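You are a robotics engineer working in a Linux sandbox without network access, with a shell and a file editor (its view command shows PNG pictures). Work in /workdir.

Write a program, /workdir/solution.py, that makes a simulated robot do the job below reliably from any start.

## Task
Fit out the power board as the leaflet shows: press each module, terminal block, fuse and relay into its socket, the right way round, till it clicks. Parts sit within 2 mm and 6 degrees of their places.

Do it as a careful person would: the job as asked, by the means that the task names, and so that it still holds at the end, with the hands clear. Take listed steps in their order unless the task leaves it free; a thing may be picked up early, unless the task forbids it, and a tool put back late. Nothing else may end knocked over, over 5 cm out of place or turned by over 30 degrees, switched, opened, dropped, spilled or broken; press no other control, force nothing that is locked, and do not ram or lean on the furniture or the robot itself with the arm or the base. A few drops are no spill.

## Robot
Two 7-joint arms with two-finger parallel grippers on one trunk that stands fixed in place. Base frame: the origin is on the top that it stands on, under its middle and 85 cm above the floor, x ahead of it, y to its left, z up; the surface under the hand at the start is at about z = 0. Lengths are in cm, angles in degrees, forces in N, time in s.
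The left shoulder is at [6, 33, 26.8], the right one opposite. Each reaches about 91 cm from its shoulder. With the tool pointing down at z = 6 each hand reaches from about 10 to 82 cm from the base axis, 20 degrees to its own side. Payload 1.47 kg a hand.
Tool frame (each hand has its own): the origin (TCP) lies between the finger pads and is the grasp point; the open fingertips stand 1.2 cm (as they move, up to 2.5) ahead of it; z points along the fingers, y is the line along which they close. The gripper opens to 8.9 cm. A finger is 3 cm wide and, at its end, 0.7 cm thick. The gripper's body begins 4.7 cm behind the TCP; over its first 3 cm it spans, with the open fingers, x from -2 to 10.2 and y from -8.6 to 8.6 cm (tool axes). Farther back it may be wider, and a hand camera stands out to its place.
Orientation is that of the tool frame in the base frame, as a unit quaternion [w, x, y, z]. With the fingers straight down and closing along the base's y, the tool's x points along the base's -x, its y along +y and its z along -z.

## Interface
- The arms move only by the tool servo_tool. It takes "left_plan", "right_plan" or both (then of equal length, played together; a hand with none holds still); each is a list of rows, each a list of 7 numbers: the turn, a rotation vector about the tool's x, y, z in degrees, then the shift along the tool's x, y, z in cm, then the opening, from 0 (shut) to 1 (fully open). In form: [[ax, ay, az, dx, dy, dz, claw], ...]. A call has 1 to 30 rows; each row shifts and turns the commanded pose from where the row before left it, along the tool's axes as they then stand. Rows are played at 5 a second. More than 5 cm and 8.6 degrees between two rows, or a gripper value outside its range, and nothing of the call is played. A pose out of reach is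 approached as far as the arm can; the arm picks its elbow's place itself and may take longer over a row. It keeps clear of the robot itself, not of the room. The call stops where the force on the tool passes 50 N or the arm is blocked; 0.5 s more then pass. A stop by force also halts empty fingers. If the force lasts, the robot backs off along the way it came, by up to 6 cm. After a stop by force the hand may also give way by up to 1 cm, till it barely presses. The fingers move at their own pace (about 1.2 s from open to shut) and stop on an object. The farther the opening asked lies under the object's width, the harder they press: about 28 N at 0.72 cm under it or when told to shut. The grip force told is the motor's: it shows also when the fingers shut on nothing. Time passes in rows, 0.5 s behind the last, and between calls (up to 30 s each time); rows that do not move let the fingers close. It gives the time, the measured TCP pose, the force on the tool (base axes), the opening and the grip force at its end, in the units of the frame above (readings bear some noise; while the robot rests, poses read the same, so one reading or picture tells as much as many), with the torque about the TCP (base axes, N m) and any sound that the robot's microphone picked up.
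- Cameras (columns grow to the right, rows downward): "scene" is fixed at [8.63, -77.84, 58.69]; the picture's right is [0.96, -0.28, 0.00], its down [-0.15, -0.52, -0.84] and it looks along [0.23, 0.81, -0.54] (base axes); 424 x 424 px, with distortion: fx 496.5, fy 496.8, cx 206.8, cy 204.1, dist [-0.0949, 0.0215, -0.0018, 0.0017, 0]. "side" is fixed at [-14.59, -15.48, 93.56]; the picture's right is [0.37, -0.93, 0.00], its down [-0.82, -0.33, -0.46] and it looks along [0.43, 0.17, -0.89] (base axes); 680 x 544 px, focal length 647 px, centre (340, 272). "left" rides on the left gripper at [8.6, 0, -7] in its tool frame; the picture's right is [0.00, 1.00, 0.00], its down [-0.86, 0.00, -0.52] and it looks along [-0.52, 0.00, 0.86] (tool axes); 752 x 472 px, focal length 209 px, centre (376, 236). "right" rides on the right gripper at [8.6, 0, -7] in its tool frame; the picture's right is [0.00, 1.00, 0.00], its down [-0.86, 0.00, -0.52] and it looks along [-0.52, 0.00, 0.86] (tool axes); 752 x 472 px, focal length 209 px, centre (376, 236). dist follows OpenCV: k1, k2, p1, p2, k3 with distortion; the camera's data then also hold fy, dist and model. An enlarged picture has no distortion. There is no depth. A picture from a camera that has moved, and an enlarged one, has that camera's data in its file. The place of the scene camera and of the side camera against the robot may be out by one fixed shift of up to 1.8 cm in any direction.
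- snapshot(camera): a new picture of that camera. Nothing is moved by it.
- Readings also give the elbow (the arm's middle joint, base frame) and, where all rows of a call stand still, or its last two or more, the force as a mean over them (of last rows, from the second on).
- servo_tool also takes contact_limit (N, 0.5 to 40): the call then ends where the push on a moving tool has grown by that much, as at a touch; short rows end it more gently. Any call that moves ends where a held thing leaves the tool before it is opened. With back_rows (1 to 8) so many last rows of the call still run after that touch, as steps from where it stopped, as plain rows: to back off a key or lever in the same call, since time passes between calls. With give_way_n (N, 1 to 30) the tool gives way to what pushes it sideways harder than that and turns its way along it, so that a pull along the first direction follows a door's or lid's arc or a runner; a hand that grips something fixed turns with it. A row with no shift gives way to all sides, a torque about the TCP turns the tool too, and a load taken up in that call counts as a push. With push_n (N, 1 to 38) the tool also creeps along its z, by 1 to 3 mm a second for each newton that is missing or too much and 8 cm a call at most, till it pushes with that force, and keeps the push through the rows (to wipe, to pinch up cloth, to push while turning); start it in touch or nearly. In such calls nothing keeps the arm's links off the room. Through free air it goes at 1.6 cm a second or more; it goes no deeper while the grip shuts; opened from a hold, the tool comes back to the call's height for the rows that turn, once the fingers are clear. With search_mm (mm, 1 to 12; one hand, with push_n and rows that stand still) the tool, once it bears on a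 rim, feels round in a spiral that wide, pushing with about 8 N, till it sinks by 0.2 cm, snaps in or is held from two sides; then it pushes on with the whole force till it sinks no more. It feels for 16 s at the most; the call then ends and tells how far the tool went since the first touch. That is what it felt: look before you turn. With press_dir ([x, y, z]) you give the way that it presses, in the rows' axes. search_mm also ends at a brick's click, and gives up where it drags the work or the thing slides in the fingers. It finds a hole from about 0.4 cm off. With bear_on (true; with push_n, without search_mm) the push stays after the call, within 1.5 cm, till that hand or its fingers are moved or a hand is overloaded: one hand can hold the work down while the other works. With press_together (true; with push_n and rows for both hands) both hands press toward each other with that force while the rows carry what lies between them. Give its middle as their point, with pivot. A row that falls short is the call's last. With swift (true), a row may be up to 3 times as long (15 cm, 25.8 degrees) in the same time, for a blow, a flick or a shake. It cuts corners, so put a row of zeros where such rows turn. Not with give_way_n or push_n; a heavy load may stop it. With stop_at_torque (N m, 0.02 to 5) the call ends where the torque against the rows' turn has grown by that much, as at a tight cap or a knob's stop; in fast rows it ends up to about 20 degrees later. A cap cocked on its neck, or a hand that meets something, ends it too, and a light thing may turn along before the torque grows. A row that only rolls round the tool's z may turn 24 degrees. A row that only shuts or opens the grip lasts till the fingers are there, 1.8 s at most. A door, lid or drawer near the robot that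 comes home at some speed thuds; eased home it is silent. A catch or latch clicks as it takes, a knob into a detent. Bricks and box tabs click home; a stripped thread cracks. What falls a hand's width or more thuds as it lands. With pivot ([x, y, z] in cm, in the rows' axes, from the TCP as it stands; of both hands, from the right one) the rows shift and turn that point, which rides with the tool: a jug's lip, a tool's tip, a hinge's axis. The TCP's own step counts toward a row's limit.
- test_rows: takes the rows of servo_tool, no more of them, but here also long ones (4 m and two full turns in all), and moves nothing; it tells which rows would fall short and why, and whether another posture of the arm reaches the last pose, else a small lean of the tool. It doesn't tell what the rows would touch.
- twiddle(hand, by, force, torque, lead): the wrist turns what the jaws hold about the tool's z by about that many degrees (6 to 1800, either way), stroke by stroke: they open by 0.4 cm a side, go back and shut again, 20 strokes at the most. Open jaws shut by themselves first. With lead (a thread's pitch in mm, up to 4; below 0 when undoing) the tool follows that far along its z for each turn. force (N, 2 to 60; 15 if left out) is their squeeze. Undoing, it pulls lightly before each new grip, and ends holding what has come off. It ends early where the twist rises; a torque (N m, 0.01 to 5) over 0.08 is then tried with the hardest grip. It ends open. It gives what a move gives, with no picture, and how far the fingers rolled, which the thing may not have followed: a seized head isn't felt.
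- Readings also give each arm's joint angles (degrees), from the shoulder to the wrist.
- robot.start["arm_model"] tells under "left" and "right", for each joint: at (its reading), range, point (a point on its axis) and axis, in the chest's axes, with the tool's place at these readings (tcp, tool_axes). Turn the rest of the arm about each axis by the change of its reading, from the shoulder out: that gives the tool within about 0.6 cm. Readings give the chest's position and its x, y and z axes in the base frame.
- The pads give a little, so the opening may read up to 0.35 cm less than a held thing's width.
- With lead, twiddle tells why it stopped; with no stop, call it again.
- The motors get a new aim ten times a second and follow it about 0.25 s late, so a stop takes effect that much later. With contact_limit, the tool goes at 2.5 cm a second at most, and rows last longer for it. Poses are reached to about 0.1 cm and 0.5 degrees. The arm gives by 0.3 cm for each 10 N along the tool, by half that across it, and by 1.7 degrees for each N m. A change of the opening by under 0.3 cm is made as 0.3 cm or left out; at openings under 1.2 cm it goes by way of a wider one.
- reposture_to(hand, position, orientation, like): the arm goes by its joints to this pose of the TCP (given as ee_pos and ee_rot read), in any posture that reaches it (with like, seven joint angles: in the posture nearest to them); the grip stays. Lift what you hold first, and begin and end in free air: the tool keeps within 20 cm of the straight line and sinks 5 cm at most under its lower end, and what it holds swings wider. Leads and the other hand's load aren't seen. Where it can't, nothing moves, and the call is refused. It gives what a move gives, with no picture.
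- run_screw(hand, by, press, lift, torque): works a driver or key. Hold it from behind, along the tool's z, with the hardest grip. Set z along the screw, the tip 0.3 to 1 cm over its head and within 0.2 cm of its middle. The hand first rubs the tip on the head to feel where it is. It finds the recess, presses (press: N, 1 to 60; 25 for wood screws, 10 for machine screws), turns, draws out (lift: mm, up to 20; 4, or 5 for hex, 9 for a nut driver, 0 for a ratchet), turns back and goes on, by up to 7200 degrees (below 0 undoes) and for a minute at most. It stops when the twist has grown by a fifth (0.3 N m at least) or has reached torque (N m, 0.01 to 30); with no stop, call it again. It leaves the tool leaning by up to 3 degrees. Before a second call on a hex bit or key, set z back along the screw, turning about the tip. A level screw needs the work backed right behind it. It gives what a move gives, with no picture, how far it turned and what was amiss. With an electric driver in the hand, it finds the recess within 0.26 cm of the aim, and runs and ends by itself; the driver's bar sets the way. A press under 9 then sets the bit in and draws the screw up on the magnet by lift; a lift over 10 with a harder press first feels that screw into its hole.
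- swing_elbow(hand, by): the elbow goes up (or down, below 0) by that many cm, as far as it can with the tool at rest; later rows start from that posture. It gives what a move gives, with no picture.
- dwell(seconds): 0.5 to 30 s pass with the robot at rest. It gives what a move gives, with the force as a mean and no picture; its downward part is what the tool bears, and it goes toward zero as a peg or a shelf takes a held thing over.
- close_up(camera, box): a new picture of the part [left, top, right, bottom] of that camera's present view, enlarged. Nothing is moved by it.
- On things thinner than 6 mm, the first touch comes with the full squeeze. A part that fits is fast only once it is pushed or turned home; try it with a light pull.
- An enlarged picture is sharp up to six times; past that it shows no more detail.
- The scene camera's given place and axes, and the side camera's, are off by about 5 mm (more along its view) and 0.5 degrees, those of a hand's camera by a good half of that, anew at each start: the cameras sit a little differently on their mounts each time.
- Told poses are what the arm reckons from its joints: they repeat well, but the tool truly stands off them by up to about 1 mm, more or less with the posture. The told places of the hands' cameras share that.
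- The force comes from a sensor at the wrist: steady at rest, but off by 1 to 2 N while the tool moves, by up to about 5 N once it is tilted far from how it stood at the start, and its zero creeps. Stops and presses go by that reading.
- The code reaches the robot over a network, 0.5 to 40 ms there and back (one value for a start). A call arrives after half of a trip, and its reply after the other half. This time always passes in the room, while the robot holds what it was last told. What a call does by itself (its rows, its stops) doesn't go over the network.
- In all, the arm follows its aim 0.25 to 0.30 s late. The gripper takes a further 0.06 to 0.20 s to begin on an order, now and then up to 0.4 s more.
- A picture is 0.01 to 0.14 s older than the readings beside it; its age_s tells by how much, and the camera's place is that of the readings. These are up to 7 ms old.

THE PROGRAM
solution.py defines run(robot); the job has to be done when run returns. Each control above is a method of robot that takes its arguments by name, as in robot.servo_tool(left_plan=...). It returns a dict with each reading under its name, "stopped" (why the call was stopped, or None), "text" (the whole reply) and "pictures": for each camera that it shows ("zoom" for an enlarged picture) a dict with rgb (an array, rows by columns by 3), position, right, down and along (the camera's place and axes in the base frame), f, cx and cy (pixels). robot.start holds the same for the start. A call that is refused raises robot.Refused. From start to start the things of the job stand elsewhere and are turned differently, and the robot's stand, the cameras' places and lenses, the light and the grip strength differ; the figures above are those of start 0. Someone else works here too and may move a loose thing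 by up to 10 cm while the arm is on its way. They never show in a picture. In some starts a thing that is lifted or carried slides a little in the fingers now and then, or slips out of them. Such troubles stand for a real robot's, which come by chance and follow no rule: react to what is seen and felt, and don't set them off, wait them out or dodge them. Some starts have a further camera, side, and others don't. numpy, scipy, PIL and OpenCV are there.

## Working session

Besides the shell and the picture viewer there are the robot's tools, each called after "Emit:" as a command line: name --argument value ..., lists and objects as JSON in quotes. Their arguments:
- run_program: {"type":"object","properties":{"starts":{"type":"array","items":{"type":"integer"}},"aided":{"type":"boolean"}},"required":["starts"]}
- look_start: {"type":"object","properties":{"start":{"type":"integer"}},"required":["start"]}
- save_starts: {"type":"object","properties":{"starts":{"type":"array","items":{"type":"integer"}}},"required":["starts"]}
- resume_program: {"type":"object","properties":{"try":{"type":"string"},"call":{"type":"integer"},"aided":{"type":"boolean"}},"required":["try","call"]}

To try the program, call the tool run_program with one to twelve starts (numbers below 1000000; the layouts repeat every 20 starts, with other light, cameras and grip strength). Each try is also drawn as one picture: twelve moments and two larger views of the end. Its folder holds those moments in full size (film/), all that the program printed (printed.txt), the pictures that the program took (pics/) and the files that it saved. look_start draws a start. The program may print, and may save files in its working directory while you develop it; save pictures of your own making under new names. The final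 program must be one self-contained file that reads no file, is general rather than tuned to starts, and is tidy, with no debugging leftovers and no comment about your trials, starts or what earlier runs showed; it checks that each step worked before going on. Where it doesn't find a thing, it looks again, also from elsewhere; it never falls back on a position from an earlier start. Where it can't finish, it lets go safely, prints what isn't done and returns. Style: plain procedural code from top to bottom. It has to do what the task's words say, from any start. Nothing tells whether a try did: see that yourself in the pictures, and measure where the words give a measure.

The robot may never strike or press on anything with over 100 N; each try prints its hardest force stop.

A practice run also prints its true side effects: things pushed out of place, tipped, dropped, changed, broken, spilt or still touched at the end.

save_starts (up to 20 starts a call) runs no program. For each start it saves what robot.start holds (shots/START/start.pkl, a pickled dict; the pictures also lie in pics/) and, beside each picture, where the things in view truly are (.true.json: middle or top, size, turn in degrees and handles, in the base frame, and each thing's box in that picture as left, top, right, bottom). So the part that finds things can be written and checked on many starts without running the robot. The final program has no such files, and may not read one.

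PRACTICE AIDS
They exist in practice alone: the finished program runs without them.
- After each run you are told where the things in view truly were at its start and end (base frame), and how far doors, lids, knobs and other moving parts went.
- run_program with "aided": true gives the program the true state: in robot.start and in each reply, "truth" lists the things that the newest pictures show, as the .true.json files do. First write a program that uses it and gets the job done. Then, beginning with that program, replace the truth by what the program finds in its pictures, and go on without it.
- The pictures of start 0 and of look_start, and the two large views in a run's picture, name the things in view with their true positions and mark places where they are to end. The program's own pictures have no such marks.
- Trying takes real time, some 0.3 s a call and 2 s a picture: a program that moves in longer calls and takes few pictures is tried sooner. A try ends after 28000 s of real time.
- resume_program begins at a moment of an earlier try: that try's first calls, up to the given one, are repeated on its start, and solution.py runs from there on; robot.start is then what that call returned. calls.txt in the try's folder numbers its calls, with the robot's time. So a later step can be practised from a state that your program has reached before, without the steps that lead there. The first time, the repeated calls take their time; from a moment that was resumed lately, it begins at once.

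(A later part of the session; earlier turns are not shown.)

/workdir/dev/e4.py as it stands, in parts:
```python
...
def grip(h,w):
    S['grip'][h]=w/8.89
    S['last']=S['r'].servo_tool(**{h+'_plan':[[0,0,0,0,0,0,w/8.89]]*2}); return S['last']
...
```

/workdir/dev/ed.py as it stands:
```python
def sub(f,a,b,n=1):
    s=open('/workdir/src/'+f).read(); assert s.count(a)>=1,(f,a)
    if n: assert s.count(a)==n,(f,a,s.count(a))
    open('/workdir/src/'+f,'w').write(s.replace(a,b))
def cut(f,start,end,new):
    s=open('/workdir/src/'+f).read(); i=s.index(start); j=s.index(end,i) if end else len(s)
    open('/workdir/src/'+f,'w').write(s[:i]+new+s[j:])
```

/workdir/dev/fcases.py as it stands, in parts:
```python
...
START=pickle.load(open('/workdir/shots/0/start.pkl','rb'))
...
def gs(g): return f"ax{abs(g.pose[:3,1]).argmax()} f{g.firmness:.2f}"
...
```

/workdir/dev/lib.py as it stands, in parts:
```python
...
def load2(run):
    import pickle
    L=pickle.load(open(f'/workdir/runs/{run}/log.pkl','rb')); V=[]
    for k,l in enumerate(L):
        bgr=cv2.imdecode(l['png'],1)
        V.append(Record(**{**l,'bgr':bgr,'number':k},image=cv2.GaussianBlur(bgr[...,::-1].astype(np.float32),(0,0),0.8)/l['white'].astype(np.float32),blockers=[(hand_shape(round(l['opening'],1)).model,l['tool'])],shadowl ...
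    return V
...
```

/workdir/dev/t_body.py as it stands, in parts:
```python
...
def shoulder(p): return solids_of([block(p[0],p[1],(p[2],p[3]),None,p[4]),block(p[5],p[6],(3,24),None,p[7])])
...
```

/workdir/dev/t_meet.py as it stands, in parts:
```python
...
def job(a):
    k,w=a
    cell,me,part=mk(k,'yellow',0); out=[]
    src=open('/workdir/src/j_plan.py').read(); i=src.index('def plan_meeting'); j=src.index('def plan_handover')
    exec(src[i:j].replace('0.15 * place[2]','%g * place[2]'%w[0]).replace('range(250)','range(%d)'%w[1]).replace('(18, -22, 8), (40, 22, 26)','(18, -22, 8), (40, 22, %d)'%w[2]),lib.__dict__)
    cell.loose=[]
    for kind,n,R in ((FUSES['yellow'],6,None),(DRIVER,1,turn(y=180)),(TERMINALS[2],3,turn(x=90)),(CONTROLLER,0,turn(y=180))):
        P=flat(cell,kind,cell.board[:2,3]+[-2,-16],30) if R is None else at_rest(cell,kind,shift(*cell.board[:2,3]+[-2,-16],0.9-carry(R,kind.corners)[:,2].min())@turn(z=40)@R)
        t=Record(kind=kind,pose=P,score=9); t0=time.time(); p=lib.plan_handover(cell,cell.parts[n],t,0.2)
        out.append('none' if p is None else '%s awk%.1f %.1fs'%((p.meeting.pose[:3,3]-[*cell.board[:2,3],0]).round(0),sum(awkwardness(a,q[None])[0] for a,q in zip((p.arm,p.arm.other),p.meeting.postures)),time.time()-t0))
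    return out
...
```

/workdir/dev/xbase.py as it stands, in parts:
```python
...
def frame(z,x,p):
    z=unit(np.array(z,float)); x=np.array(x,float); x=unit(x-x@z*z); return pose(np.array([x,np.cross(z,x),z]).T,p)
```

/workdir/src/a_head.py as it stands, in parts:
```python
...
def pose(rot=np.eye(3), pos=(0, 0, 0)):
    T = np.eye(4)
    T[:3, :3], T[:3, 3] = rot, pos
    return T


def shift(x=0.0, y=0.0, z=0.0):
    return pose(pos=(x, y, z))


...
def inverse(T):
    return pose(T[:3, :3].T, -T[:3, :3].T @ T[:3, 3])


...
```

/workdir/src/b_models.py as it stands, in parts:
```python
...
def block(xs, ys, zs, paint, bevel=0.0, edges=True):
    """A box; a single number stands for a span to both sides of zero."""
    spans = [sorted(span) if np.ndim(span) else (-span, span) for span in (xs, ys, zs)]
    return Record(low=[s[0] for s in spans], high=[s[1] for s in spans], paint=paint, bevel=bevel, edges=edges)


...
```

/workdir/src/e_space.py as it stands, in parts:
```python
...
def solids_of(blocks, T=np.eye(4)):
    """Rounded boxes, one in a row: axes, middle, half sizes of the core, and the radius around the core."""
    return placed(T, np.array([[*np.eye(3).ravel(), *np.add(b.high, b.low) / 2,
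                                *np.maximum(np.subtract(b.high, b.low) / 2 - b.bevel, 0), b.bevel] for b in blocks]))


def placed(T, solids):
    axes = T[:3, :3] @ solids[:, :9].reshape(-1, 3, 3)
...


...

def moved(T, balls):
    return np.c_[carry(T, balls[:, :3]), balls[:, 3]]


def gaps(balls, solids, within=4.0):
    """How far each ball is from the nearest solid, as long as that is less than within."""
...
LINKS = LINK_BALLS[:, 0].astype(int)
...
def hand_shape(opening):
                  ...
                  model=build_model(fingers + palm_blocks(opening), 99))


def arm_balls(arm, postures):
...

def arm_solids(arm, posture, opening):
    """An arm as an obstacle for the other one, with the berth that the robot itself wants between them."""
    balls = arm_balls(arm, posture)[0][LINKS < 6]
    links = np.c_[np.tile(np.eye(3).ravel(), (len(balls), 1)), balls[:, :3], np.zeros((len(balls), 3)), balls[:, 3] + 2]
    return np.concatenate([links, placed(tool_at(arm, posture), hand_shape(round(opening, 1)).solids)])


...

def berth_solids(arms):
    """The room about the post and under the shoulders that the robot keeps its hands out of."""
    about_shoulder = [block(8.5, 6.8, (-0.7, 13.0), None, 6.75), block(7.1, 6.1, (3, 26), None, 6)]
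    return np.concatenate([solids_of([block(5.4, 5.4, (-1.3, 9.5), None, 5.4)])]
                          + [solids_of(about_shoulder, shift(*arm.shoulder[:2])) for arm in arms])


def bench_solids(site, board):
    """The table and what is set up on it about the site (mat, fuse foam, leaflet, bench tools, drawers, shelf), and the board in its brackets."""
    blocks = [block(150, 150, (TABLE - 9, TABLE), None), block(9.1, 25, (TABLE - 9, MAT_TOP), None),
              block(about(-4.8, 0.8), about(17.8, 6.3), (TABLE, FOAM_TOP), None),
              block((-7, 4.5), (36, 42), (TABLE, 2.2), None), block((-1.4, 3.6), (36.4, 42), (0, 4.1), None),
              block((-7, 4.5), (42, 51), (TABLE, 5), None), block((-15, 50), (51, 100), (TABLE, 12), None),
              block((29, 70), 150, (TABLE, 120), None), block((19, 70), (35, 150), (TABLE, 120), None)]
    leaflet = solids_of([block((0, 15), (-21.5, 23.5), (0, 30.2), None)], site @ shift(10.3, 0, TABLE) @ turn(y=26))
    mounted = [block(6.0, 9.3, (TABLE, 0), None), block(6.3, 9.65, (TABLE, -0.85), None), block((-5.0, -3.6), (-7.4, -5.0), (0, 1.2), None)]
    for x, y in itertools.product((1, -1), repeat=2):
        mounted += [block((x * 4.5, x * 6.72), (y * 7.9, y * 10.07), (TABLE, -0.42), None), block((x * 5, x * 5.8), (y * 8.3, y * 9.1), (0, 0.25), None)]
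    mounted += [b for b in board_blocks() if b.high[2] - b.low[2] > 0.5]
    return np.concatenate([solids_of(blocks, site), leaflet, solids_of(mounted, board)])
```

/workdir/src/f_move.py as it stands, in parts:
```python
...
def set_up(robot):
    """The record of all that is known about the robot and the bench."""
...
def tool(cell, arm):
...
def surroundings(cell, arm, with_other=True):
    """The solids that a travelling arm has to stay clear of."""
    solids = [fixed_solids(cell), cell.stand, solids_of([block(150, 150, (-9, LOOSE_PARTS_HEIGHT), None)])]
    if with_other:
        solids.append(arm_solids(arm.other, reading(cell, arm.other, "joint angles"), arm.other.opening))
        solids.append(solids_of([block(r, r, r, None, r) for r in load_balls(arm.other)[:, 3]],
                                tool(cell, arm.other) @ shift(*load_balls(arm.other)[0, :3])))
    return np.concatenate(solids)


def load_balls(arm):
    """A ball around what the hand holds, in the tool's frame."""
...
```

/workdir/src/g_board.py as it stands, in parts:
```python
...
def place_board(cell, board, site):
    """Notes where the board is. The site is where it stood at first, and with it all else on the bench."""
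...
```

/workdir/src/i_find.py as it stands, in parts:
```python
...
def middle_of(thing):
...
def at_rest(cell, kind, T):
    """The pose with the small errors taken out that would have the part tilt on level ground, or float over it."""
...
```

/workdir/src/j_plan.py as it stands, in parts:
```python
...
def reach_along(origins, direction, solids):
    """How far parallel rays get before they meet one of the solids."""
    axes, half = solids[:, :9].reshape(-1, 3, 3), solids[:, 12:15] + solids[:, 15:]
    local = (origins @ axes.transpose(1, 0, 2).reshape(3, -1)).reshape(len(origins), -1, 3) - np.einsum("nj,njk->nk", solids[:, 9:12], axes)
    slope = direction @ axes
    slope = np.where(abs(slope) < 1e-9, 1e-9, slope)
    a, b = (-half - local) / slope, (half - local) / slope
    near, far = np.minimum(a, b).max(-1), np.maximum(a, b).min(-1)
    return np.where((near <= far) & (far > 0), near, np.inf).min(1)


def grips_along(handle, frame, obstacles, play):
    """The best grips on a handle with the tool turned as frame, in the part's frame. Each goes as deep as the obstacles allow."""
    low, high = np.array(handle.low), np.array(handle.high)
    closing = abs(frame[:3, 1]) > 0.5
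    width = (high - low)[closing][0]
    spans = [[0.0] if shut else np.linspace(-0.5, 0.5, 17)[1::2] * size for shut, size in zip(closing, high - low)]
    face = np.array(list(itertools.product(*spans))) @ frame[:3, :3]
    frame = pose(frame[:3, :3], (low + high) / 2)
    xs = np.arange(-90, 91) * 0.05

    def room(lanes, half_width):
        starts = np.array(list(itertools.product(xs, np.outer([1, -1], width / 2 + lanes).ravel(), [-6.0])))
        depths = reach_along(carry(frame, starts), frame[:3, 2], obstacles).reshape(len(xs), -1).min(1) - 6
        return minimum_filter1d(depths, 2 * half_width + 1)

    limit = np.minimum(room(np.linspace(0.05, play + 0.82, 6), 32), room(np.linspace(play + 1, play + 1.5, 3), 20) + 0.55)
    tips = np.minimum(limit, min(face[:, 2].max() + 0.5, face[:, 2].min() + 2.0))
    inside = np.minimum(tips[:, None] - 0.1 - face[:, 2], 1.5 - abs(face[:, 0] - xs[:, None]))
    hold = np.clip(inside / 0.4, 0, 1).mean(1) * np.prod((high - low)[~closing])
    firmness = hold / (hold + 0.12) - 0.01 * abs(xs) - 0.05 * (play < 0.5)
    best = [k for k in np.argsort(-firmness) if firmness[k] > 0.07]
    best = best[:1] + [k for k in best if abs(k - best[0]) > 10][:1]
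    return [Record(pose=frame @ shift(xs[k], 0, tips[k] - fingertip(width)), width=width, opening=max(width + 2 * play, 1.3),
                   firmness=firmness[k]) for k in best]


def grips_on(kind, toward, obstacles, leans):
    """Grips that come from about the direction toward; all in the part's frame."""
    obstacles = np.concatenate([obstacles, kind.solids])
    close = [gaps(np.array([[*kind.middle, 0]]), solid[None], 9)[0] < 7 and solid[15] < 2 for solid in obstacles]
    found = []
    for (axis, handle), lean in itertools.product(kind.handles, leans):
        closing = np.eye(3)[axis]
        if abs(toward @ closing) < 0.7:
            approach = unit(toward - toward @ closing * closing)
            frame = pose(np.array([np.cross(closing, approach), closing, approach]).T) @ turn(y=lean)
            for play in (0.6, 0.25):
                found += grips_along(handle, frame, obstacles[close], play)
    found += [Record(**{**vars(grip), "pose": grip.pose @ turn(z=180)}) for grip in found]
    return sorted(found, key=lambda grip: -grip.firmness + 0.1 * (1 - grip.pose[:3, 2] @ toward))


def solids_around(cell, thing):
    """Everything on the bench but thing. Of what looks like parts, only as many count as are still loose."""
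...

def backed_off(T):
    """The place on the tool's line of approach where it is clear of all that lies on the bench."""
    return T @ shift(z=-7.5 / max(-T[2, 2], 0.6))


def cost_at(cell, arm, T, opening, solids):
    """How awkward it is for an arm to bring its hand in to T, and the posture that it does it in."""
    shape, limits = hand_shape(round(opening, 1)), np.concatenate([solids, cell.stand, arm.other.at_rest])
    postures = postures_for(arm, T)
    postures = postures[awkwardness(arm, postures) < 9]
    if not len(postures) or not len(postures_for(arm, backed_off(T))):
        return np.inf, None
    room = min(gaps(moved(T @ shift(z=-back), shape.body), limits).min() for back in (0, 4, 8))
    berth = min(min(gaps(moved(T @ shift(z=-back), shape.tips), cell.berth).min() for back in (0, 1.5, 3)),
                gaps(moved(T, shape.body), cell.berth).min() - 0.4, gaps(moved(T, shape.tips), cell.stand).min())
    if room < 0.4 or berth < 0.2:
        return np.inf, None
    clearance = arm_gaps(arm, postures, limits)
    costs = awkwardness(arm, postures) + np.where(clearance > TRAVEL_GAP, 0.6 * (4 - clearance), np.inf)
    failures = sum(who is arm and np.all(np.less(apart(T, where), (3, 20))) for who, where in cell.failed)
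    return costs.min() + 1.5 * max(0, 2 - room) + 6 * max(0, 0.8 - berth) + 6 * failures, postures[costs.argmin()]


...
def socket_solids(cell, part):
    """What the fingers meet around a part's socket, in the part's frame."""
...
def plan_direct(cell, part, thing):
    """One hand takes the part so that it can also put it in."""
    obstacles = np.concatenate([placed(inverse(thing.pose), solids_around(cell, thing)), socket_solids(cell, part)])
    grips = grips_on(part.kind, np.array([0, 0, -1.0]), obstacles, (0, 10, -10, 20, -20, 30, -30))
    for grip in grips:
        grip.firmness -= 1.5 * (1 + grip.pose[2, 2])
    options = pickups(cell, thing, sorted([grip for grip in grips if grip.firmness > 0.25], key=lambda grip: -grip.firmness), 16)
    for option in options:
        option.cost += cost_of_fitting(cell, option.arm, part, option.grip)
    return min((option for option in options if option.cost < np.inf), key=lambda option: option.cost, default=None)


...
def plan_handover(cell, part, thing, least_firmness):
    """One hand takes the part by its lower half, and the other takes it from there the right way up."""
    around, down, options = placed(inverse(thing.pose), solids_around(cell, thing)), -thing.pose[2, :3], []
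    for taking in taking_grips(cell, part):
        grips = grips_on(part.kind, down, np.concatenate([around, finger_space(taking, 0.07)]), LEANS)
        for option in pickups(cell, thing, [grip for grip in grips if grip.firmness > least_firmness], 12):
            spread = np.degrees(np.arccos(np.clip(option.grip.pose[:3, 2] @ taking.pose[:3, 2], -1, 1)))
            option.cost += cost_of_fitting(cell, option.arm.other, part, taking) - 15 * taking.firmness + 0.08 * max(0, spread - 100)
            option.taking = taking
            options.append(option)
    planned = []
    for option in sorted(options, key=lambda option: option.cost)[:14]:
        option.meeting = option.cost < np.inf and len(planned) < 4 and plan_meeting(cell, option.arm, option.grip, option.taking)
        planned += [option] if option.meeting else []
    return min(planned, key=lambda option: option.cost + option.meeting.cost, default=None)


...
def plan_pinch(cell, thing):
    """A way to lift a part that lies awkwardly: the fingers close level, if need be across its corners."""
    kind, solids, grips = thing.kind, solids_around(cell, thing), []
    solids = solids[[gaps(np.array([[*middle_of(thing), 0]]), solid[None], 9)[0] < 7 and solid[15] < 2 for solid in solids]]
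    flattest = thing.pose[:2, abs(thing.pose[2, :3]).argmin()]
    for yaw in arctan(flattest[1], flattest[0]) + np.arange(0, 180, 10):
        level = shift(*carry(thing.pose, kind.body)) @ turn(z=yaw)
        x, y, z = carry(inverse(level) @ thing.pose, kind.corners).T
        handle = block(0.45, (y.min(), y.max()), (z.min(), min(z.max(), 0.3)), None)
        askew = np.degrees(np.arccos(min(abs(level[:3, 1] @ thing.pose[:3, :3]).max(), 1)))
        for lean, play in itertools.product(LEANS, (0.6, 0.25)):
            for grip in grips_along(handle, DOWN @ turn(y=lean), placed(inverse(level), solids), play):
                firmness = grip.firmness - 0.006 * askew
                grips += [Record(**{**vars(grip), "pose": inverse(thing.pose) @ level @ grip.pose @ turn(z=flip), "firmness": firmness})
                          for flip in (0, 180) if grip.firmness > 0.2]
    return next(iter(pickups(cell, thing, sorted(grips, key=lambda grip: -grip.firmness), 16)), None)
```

Emit:
run_program --starts '[73,77,76,71]' --aided true

```text
start 73: the program ran to its end; ended at 1181 s after 844 calls; force stops 0; side effects: none; picture: runs/023_start73/film.png
truly, at the start (base frame, cm): plug-in relay middle [24.6, 19.5, 1.8], turned 168.0 degrees; plug-in relay middle [32.1, 2.4, 2.7], turned 177.0 degrees; red blade fuse middle [23.0, 4.8, 2.2], turned -90.0 degrees; blue blade fuse middle [23.0, 0.6, 2.2], turned -90.0 degrees; yellow blade fuse middle [18.8, 14.9, 0.2], turned -151.0 degrees; small terminal block middle [15.7, -33.0, 0.8], turned -68.0 degrees; large terminal block middle [15.6, -16.3, 0.8], turned 90.0 degrees; driver module middle [34.5, -32.1, 1.9], turned -162.0 degrees; controller module middle [27.0, -26.8, 1.6], turned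 31.0 degrees; long relay middle [62.9, 4.9, 26.3], turned -82.0 degrees; relays drawer middle [66.9, 10.8, 30.7], slid to 0.0 (shut 0.0, open 11.8); terminals drawer middle [66.9, 4.9, 30.7], slid to 0.0 (shut 0.0, open 11.8); boards drawer middle [66.8, 7.9, 35.0], slid to 0.0 (shut 0.0, open 11.8); fifth-lowest-row far-left drawer middle [66.9, 10.8, 26.2], slid to 0.0 (shut 0.0, open 11.8); small capacitor middle [67.0, 10.8, 26.1], turned -90.0 degrees; fifth-lowest-row second-from-left drawer middle [66.9, 4.9, 26.2], slid to 0.0 (shut 0.0, open 11.8)
truly, at the end (base frame, cm): plug-in relay middle [31.3, -6.5, 4.1], turned -90.0 degrees; plug-in relay middle [31.3, -11.5, 4.1], turned -90.0 degrees; red blade fuse middle [27.1, -6.1, 3.2], turned -90.0 degrees; blue blade fuse middle [27.1, -9.3, 3.2], turned -90.0 degrees; yellow blade fuse middle [27.1, -12.5, 3.3], turned -90.0 degrees; small terminal block middle [15.7, -33.0, 0.8], turned -68.0 degrees; large terminal block middle [23.5, -14.3, 3.2], turned -90.0 degrees; driver module middle [31.1, -16.1, 3.3], turned -90.0 degrees; controller module middle [29.3, -20.3, 3.0], turned -90.0 degrees; jumper wire middle [26.9, 52.9, 0.2], turned -15.0 degrees; jumper wire middle [22.9, 50.1, 0.2], turned -55.0 degrees; practice board middle [27.0, 44.0, 0.8], turned -86.0 degrees; three-way terminal block middle [32.8, 46.5, 0.7], turned -62.0 degrees; servo horn middle [29.9, 32.8, 7.1], turned to -0.0 degrees (shut -92.0, open 92.0); servo angle dial middle [24.1, 33.8, 3.9], turned to -0.0 degrees (shut -90.0, open 90.0); jumper wire middle [20.6, 37.8, 0.2], turned 50.0 degrees
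truly, parts that move: relays drawer slides from 0 (shut) to 118 (open) mm: 0 at the start, 0 to 0 on the way, 0 at the end; terminals drawer slides from 0 (shut) to 118 (open) mm: 0 at the start, 0 to 0 on the way, 0 at the end; boards drawer slides from 0 (shut) to 118 (open) mm: 0 at the start, 0 to 0 on the way, 0 at the end; fifth-lowest-row far-left drawer slides from 0 (shut) to 118 (open) mm: 0 at the start, 0 to 0 on the way, 0 at the end; fifth-lowest-row second-from-left drawer slides from 0 (shut) to 118 (open) mm: 0 at the start, 0 to 0 on the way, 0 at the end; bolts drawer slides from 0 (shut) to 118 (open) mm: 0 at the start, 0 to 0 on the way, 0 at the end; fifth-lowest-row sixth-from-left drawer slides from 0 (shut) to 118 (open) mm: 0 at the start, 0 to 0 on the way, 0 at the end; servos drawer slides from 0 (shut) to 118 (open) mm: 0 at the start, 0 to 0 on the way, 0 at the end
he small terminal block: neither hand can get at the small terminal block
Setback with the small terminal block: neither hand can get at the small terminal block
Setback with the small terminal block: neither hand can get at the small terminal block
Setback with the small terminal block: neither hand can get at the small terminal block
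Setback with the small terminal block: neither hand can get at the small terminal block
Setback with the small terminal block: neither hand can get at the small terminal block
Setback with the small terminal block: neither hand can get at the small terminal block
Setback with the small terminal block: neither hand can get at the small terminal block
Setback with the small terminal block: neither hand can get at the small terminal block
Setback with the small terminal block: neither hand can get at the small terminal block
Setback with the small terminal block: neither hand can get at the small terminal block
Setback with the small terminal block: neither hand can get at the small terminal block
Setback with the small terminal block: neither hand can get at the small terminal block
Setback with the small terminal block: neither hand can get at the small terminal block
Setback with the small terminal block: neither hand can get at the small terminal block
Setback with the small terminal block: neither hand can get at the small terminal block
Setback with the small terminal block: neither hand can get at the small terminal block
Setback with the small terminal block: neither hand can get at the small terminal block
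Setback with the small terminal block: neither hand can get at the small terminal block
Setback with the small terminal block: neither hand can get at the small terminal block
Setback with the small terminal block: neither hand can get at the small terminal block
Setback with the small terminal block: neither hand can get at the small terminal block
Setback with the small terminal block: neither hand can get at the small terminal block
Setback with the small terminal block: neither hand can get at the small terminal block
Setback with the small terminal block: neither hand can get at the small terminal block
Setback with the small terminal block: neither hand can get at the small terminal block
Setback with the small terminal block: neither hand can get at the small terminal block
Setback with the small terminal block: neither hand can get at the small terminal block
Not done: small terminal block
t 1181.4 calls 844

start 77: the program ran to its end; ended at 824 s after 663 calls; force stops 0; side effects: none; picture: runs/023_start77/film.png
truly, at the start (base frame, cm): plug-in relay middle [32.1, 10.5, 2.7], turned 88.0 degrees; plug-in relay middle [33.4, 0.5, 2.7], turned -155.0 degrees; red blade fuse middle [23.0, 4.8, 2.2], turned -90.0 degrees; blue blade fuse middle [18.4, -2.9, 0.9], turned -91.0 degrees; yellow blade fuse middle [22.2, 17.4, 0.2], turned -158.0 degrees; small terminal block middle [21.3, -36.0, 1.9], turned -174.0 degrees; large terminal block middle [13.6, -27.2, 1.0], turned -164.0 degrees; driver module middle [27.0, -35.0, 1.9], turned -76.0 degrees; controller module middle [34.0, -26.6, 1.6], turned 19.0 degrees; fourth-lowest-row second-from-left drawer middle [66.9, 4.9, 21.7], slid to 0.0 (shut 0.0, open 11.8); fifth-lowest-row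 second-from-left drawer middle [66.9, 4.9, 26.2], slid to 0.0 (shut 0.0, open 11.8); fourth-lowest-row far-left drawer middle [66.9, 10.8, 21.7], slid to 0.0 (shut 0.0, open 11.8); fifth-lowest-row far-left drawer middle [66.9, 10.8, 26.2], slid to 0.0 (shut 0.0, open 11.8); third-lowest-row far-left drawer middle [66.8, 7.9, 16.1], slid to 0.0 (shut 0.0, open 11.8); fourth-lowest-row third-from-left drawer middle [66.9, -1.1, 21.7], slid to 0.0 (shut 0.0, open 11.8); terminals drawer middle [66.9, 4.9, 30.7], slid to 0.0 (shut 0.0, open 11.8)
truly, at the end (base frame, cm): plug-in relay middle [31.3, -6.5, 4.1], turned -90.0 degrees; plug-in relay middle [31.3, -11.5, 4.1], turned -90.0 degrees; red blade fuse middle [27.1, -6.1, 3.3], turned -90.0 degrees; blue blade fuse middle [27.1, -9.3, 3.2], turned -90.0 degrees; yellow blade fuse middle [27.1, -12.5, 3.2], turned -90.0 degrees; small terminal block middle [23.5, -7.5, 3.2], turned -90.0 degrees; large terminal block middle [23.5, -14.3, 3.2], turned -90.0 degrees; driver module middle [31.1, -16.1, 3.3], turned -90.0 degrees; controller module middle [29.3, -20.3, 3.0], turned -90.0 degrees; alcohol dispenser dish middle [25.0, 65.0, 10.0], slid to -0.0 (shut 0.0, open 0.7); alcohol dispenser middle [25.0, 65.0, 4.4], turned -90.0 degrees; jumper wire middle [26.9, 52.9, 0.2], turned -15.0 degrees; jumper wire middle [22.9, 50.1, 0.2], turned -55.0 degrees; practice board middle [27.0, 44.0, 0.8], turned -86.0 degrees; three-way terminal block middle [32.8, 46.5, 0.7], turned -62.0 degrees; servo horn middle [29.9, 32.8, 7.1], turned to -0.0 degrees (shut -92.0, open 92.0)
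truly, parts that move: fourth-lowest-row second-from-left drawer slides from 0 (shut) to 118 (open) mm: 0 at the start, 0 to 0 on the way, 0 at the end; fifth-lowest-row second-from-left drawer slides from 0 (shut) to 118 (open) mm: 0 at the start, 0 to 0 on the way, 0 at the end; fourth-lowest-row far-left drawer slides from 0 (shut) to 118 (open) mm: 0 at the start, 0 to 0 on the way, 0 at the end; fifth-lowest-row far-left drawer slides from 0 (shut) to 118 (open) mm: 0 at the start, 0 to 0 on the way, 0 at the end; third-lowest-row far-left drawer slides from 0 (shut) to 118 (open) mm: 0 at the start, 0 to 0 on the way, 0 at the end; fourth-lowest-row third-from-left drawer slides from 0 (shut) to 118 (open) mm: 0 at the start, 0 to 0 on the way, 0 at the end; terminals drawer slides from 0 (shut) to 118 (open) mm: 0 at the start, 0 to 0 on the way, 0 at the end; relays drawer slides from 0 (shut) to 118 (open) mm: 0 at the start, 0 to 0 on the way, 0 at the end
Setback with the large terminal block: the right arm was stopped on its way: stopped (right hand): the held thing left the tool; the commanded pose is now the measured one
All parts are in their sockets.
t 824.1 calls 663

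start 76: the program ran to its end; ended at 967 s after 776 calls; force stops 0; side effects: none; picture: runs/023_start76/film.png
truly, at the start (base frame, cm): plug-in relay middle [31.4, 18.2, 2.7], turned -98.0 degrees; plug-in relay middle [34.1, 12.9, 2.7], turned -80.0 degrees; red blade fuse middle [19.7, 11.2, 1.8], turned 82.0 degrees; blue blade fuse middle [17.9, 10.4, 0.6], turned -104.0 degrees; yellow blade fuse middle [11.1, 24.2, 0.2], turned 37.0 degrees; small terminal block middle [19.6, -35.3, 1.0], turned 9.0 degrees; large terminal block middle [20.9, -18.8, 1.9], turned 161.0 degrees; driver module middle [32.1, -23.1, 1.9], turned -169.0 degrees; controller module middle [28.7, -17.4, 1.6], turned -32.0 degrees; long relay middle [62.9, 14.9, 26.3], turned -82.0 degrees; power board leaflet middle [47.8, -3.0, 13.3], turned -90.0 degrees; boards drawer middle [66.8, 17.9, 35.0], slid to 0.0 (shut 0.0, open 11.8); relays drawer middle [66.9, 20.8, 30.7], slid to 0.0 (shut 0.0, open 11.8); terminals drawer middle [66.9, 14.9, 30.7], slid to 0.0 (shut 0.0, open 11.8); fifth-lowest-row far-left drawer middle [66.9, 20.8, 26.2], slid to 0.0 (shut 0.0, open 11.8); small capacitor middle [67.0, 20.8, 26.1], turned -90.0 degrees
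truly, at the end (base frame, cm): plug-in relay middle [31.3, -1.4, 4.1], turned -90.0 degrees; plug-in relay middle [31.3, 3.6, 4.1], turned -90.0 degrees; red blade fuse middle [27.1, 4.0, 3.3], turned 90.0 degrees; blue blade fuse middle [27.1, 0.8, 3.2], turned 90.0 degrees; yellow blade fuse middle [27.1, -2.5, 3.3], turned -90.0 degrees; small terminal block middle [23.5, 2.6, 3.2], turned -90.0 degrees; large terminal block middle [23.5, -4.2, 3.2], turned -90.0 degrees; driver module middle [31.1, -6.0, 3.3], turned -90.0 degrees; controller module middle [29.3, -10.2, 3.0], turned -90.0 degrees; alcohol dispenser dish middle [25.0, 75.0, 10.0], slid to -0.0 (shut 0.0, open 0.7); servo horn middle [29.9, 42.8, 7.1], turned to -0.0 degrees (shut -92.0, open 92.0); practice board middle [27.0, 54.0, 0.8], turned -86.0 degrees; servo angle dial middle [24.1, 43.8, 3.9], turned to -0.0 degrees (shut -90.0, open 90.0); three-way terminal block middle [32.8, 56.5, 0.7], turned -62.0 degrees; jumper wire middle [27.0, 62.9, 0.2], turned -15.0 degrees; jumper wire middle [22.9, 60.1, 0.2], turned -55.0 degrees
truly, parts that move: boards drawer slides from 0 (shut) to 118 (open) mm: 0 at the start, 0 to 0 on the way, 0 at the end; relays drawer slides from 0 (shut) to 118 (open) mm: 0 at the start, 0 to 0 on the way, 0 at the end; terminals drawer slides from 0 (shut) to 118 (open) mm: 0 at the start, 0 to 0 on the way, 0 at the end; fifth-lowest-row far-left drawer slides from 0 (shut) to 118 (open) mm: 0 at the start, 0 to 0 on the way, 0 at the end; servo horn turns from -92 (shut) to 92 (open) degrees: -0 at the start, -0 to -0 on the way, -0 at the end; bolts drawer slides from 0 (shut) to 118 (open) mm: 0 at the start, 0 to 0 on the way, 0 at the end; fifth-lowest-row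 sixth-from-left drawer slides from 0 (shut) to 118 (open) mm: 0 at the start, 0 to 0 on the way, 0 at the end; nuts drawer slides from 0 (shut) to 118 (open) mm: 0 at the start, 0 to 0 on the way, 0 at the end
Setback with the large terminal block: the large terminal block is no longer where it was
Setback with the blue blade fuse: the fingers met something on their way to the blue blade fuse
Setback with the plug-in relay: the right arm was stopped on its way: stopped (right hand): the held thing left the tool; the commanded pose is now the measured one
Setback with the plug-in relay: the fingers met something on their way to the plug-in relay
All parts are in their sockets.
t 966.6 calls 776

start 71: the program ran to its end; ended at 1055 s after 811 calls; force stops 0; side effects: none; picture: runs/023_start71/film.png
truly, at the start (base frame, cm): plug-in relay middle [33.3, 32.2, 1.8], turned 90.0 degrees; plug-in relay middle [23.7, 15.5, 2.7], turned 99.0 degrees; red blade fuse middle [20.1, 19.3, 1.1], turned -177.0 degrees; blue blade fuse middle [15.7, 14.1, 1.1], turned -5.0 degrees; small terminal block middle [20.2, -18.6, 1.9], turned 172.0 degrees; large terminal block middle [15.9, -12.2, 1.9], turned -118.0 degrees; driver module middle [31.0, -22.6, 1.9], turned -34.0 degrees; controller module middle [26.2, -12.8, 1.6], turned -96.0 degrees; small heat sink middle [59.8, -4.0, 25.5], turned -80.0 degrees; batteries drawer middle [61.8, -1.0, 35.0], slid to 0.0 (shut 0.0, open 11.8); bolts drawer middle [61.9, -4.0, 30.7], slid to 0.0 (shut 0.0, open 11.8); breadboard middle [57.0, 2.0, 21.8], turned -90.0 degrees; angle bracket middle [57.9, -4.2, 21.3], turned -108.0 degrees; servos drawer middle [61.9, 2.0, 30.7], slid to 0.0 (shut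 0.0, open 11.8); fifth-lowest-row sixth-from-left drawer middle [61.9, -4.0, 26.2], slid to 0.0 (shut 0.0, open 11.8); thick tied wire coil middle [57.1, -10.2, 21.9], turned -60.0 degrees
truly, at the end (base frame, cm): plug-in relay middle [26.3, 8.6, 4.1], turned -90.0 degrees; plug-in relay middle [26.3, 3.6, 4.1], turned -90.0 degrees; red blade fuse middle [22.1, 9.0, 3.3], turned -90.0 degrees; blue blade fuse middle [22.1, 5.8, 3.3], turned -90.0 degrees; yellow blade fuse middle [22.1, 2.6, 3.3], turned -90.0 degrees; small terminal block middle [18.5, 7.6, 3.2], turned -90.0 degrees; large terminal block middle [18.5, 0.8, 3.2], turned -90.0 degrees; driver module middle [26.1, -1.0, 3.3], turned -90.0 degrees; controller module middle [24.3, -5.2, 3.0], turned -90.0 degrees; servo horn middle [24.9, 47.8, 7.1], turned to -0.0 degrees (shut -92.0, open 92.0); servo angle dial middle [19.1, 48.8, 3.9], turned to -0.0 degrees (shut -90.0, open 90.0); practice board middle [22.0, 59.0, 0.8], turned -86.0 degrees; three-way terminal block middle [27.8, 61.5, 0.7], turned -62.0 degrees; battery pack middle [24.1, 41.2, 4.6], turned -90.0 degrees; alcohol dispenser dish middle [20.0, 80.0, 10.0], slid to -0.0 (shut 0.0, open 0.7); servo tester switch middle [18.7, 44.4, 3.2], turned to -12.0 degrees (shut -12.0, open 12.0)
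truly, parts that move: batteries drawer slides from 0 (shut) to 118 (open) mm: 0 at the start, 0 to 0 on the way, 0 at the end; bolts drawer slides from 0 (shut) to 118 (open) mm: 0 at the start, 0 to 0 on the way, 0 at the end; servos drawer slides from 0 (shut) to 118 (open) mm: 0 at the start, 0 to 0 on the way, 0 at the end; fifth-lowest-row sixth-from-left drawer slides from 0 (shut) to 118 (open) mm: 0 at the start, 0 to 0 on the way, 0 at the end; servo horn turns from -92 (shut) to 92 (open) degrees: -0 at the start, -0 to -0 on the way, -0 at the end; servo angle dial turns from -90 (shut) to 90 (open) degrees: -0 at the start, -0 to -0 on the way, -0 at the end; alcohol dispenser dish slides from 0 (shut) to 7 (open) mm: -0 at the start, -0 to -0 on the way, -0 at the end; servo tester switch turns from -12 (shut) to 12 (open) degrees: -12 at the start, -12 to -12 on the way, -12 at the end
Setback with the large terminal block: the large terminal block is no longer where it was
Setback with the red blade fuse: the red blade fuse did not stay between the fingers
Setback with the yellow blade fuse: the yellow blade fuse did not come up: stopped in row 2 (right hand): the held thing left the tool; the commanded pose is now the measured one
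All parts are in their sockets.
t 1055.3 calls 811
```

```bash
cd /workdir; export OMP_NUM_THREADS=1 OPENBLAS_NUM_THREADS=1; python3 - <<'E'
exec(open('/workdir/dev/ed.py').read())
cut('e_space.py','def berth_solids(arms):','def bench_solids(site, board):','''def berth_solids(arms):
    """The room about the post and under the shoulders that the robot keeps its hands out of."""
    about_shoulder = [(x, 0, 6.15, 6.95) for x in (-1.75, 0, 1.75)] + [(x, 0, z, 6.4) for x in (-1, 1) for z in (11, 14, 17, 20)]
    return as_solids(np.concatenate([[(0, 0, 4.1, 5.6)]] + [np.add(about_shoulder, [*arm.shoulder[:2], 0, 0]) for arm in arms]))


''')
sub('e_space.py','''def moved(T, balls):''','''def as_solids(balls):
    return np.c_[np.tile(np.eye(3).ravel(), (len(balls), 1)), balls[:, :3], np.zeros((len(balls), 3)), balls[:, 3]]


def moved(T, balls):''')
sub('e_space.py','''    balls = arm_balls(arm, posture)[0][LINKS < 6]
    links = np.c_[np.tile(np.eye(3).ravel(), (len(balls), 1)), balls[:, :3], np.zeros((len(balls), 3)), balls[:, 3] + 2]
''','''    links = as_solids(arm_balls(arm, posture)[0][LINKS < 6] + [0, 0, 0, 2])
''')
sub('f_move.py','''        solids.append(solids_of([block(r, r, r, None, r) for r in load_balls(arm.other)[:, 3]],
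                                tool(cell, arm.other) @ shift(*load_balls(arm.other)[0, :3])))
''','''        solids.append(as_solids(moved(tool(cell, arm.other), load_balls(arm.other))))
''')
sub('j_plan.py','''    """How far parallel rays get before they meet one of the solids."""''','''    """How far parallel rays get before they meet one of the solids, which count as sharp boxes or, with no core, as balls."""''')
sub('j_plan.py','''    return np.where((near <= far) & (far > 0), near, np.inf).min(1)
''','''    for k in np.flatnonzero(~solids[:, 12:15].any(1)):
        middle = -local[:, k] @ slope[k]
        squared = solids[k, 15] ** 2 - (local[:, k] ** 2).sum(1) + middle ** 2
        half_chord = np.sign(squared) * np.sqrt(abs(squared))
        near[:, k], far[:, k] = middle - half_chord, middle + half_chord
    return np.where((near <= far) & (far > 0), near, np.inf).min(1)
''')
sub('j_plan.py','''    obstacles = np.concatenate([obstacles, kind.solids])
    close = [gaps(np.array([[*kind.middle, 0]]), solid[None], 9)[0] < 7 and solid[15] < 2 for solid in obstacles]
    found = []
''','''    obstacles, found = close_to(kind.middle, np.concatenate([obstacles, kind.solids])), []
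''')
sub('j_plan.py','obstacles[close], play)','obstacles, play)')
sub('j_plan.py','''def grips_on(kind''','''def close_to(point, solids):
    return solids[[gaps(np.array([[*point, 0]]), solid[None], 9)[0] < 7 for solid in solids]]


def grips_on(kind''')
sub('j_plan.py','''def backed_off(T):''','''def finger_obstacles(cell, thing):
    """What the fingers have to keep out of around a loose part, in the part's frame."""
    return placed(inverse(thing.pose), close_to(middle_of(thing), np.concatenate([solids_around(cell, thing), cell.berth])))


def backed_off(T):''')
sub('j_plan.py','''np.concatenate([placed(inverse(thing.pose), solids_around(cell, thing)), socket_solids(cell, part)])''','''np.concatenate([finger_obstacles(cell, thing), socket_solids(cell, part)])''')
sub('j_plan.py','''around, down, options = placed(inverse(thing.pose), solids_around(cell, thing)), -thing''','''around, down, options = finger_obstacles(cell, thing), -thing''')
sub('j_plan.py','''    kind, solids, grips = thing.kind, solids_around(cell, thing), []
    solids = solids[[gaps(np.array([[*middle_of(thing), 0]]), solid[None], 9)[0] < 7 and solid[15] < 2 for solid in solids]]
''','''    kind, around, grips = thing.kind, finger_obstacles(cell, thing), []
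''')
sub('j_plan.py','placed(inverse(level), solids), play)','placed(inverse(level) @ thing.pose, around), play)')
sub('j_plan.py','''    berth = min(min(gaps(moved(T @ shift(z=-back), shape.tips), cell.berth).min() for back in (0, 1.5, 3)),
                gaps(moved(T, shape.body), cell.berth).min() - 0.4, gaps(moved(T, shape.tips), cell.stand).min())
    if room < 0.4 or berth < 0.2:
''','''    berth = min(gaps(moved(T, shape.tips), cell.berth).min(), gaps(moved(T, shape.body), cell.berth).min() - 0.4)
    if room < 0.4 or berth < -0.15 or gaps(moved(T, shape.tips), cell.stand).min() < 0.3:
''')
sub('j_plan.py','6 * max(0, 0.8 - berth)','4 * max(0, 0.5 - berth)')
E
cat > dev/t_73.py <<'E'
from fcases import *
V=load2('023_start73'); cell=set_up(Record(start=START)); B=V[-1].board; place_board(cell,B,B)
for p in cell.parts[:3]: p.fitted=True
part=cell.parts[3]; seen=set()
for v in V:
    if v.tag=='small terminal block' and v.caller.startswith('inspect') and v.fits and len(seen)<5:
        T=v.fits[-1][1]
        if T.tobytes() in seen: continue
        seen.add(T.tobytes()); th=Record(kind=part.kind,pose=at_rest(cell,part.kind,T),score=12); cell.loose=[th]; t=time.time()
        p=plan_direct(cell,part,th) or plan_handover(cell,part,th,0.2) or plan_pinch(cell,th)
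        if p:
            G=th.pose@p.grip.pose; print(middle_of(th),p.arm.name,bool(p.taking),gs(p.grip),p.grip.width,p.grip.opening,G[:3,3],G[:3,2],G[:3,1],p.cost,gaps(moved(G,hand_shape(round(p.grip.opening,1)).tips),cell.berth).min(),time.time()-t)
        else: print('none')
E
cd dev; python3 t_73.py
```

```text
[ 15.845 -32.962   0.795] left False ax1 f0.64 1.3435374183598414 2.5435374183598416 [ 15.944 -33.002   3.009] [-0.413 -0.092 -0.906] [ 0.217 -0.976 -0.   ] -11.591363086992734 0.010753309503416908 2.942068099975586
[ 15.776 -32.901   0.795] left False ax1 f0.62 1.3435336261952702 2.54353362619527 [ 15.929 -32.929   3.009] [-0.413 -0.091 -0.906] [ 0.215 -0.977 -0.   ] -11.131965320485236 0.013315089530025581 2.7781972885131836
[ 15.827 -32.914   0.795] left False ax1 f0.64 1.343532179252655 2.543532179252655 [ 15.927 -32.953   3.009] [-0.413 -0.09  -0.906] [ 0.213 -0.977 -0.   ] -11.591855658862615 0.009907550409825383 2.8922877311706543
[ 15.78  -32.912   0.795] left False ax1 f0.62 1.6152412941604872 2.8152412941604874 [ 15.725 -32.98    3.012] [-0.422 -0.017 -0.906] [ 0.041 -0.999 -0.   ] -11.164794317674485 0.065626034197936 2.946207284927368
[ 15.835 -32.898   0.795] left False ax1 f0.61 1.3435320716231662 2.543532071623166 [ 16.199 -32.883   3.03 ] [-0.561 -0.118 -0.819] [ 0.205 -0.979 -0.   ] -11.81668410431449 0.017825730343135504 2.9236884117126465
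```

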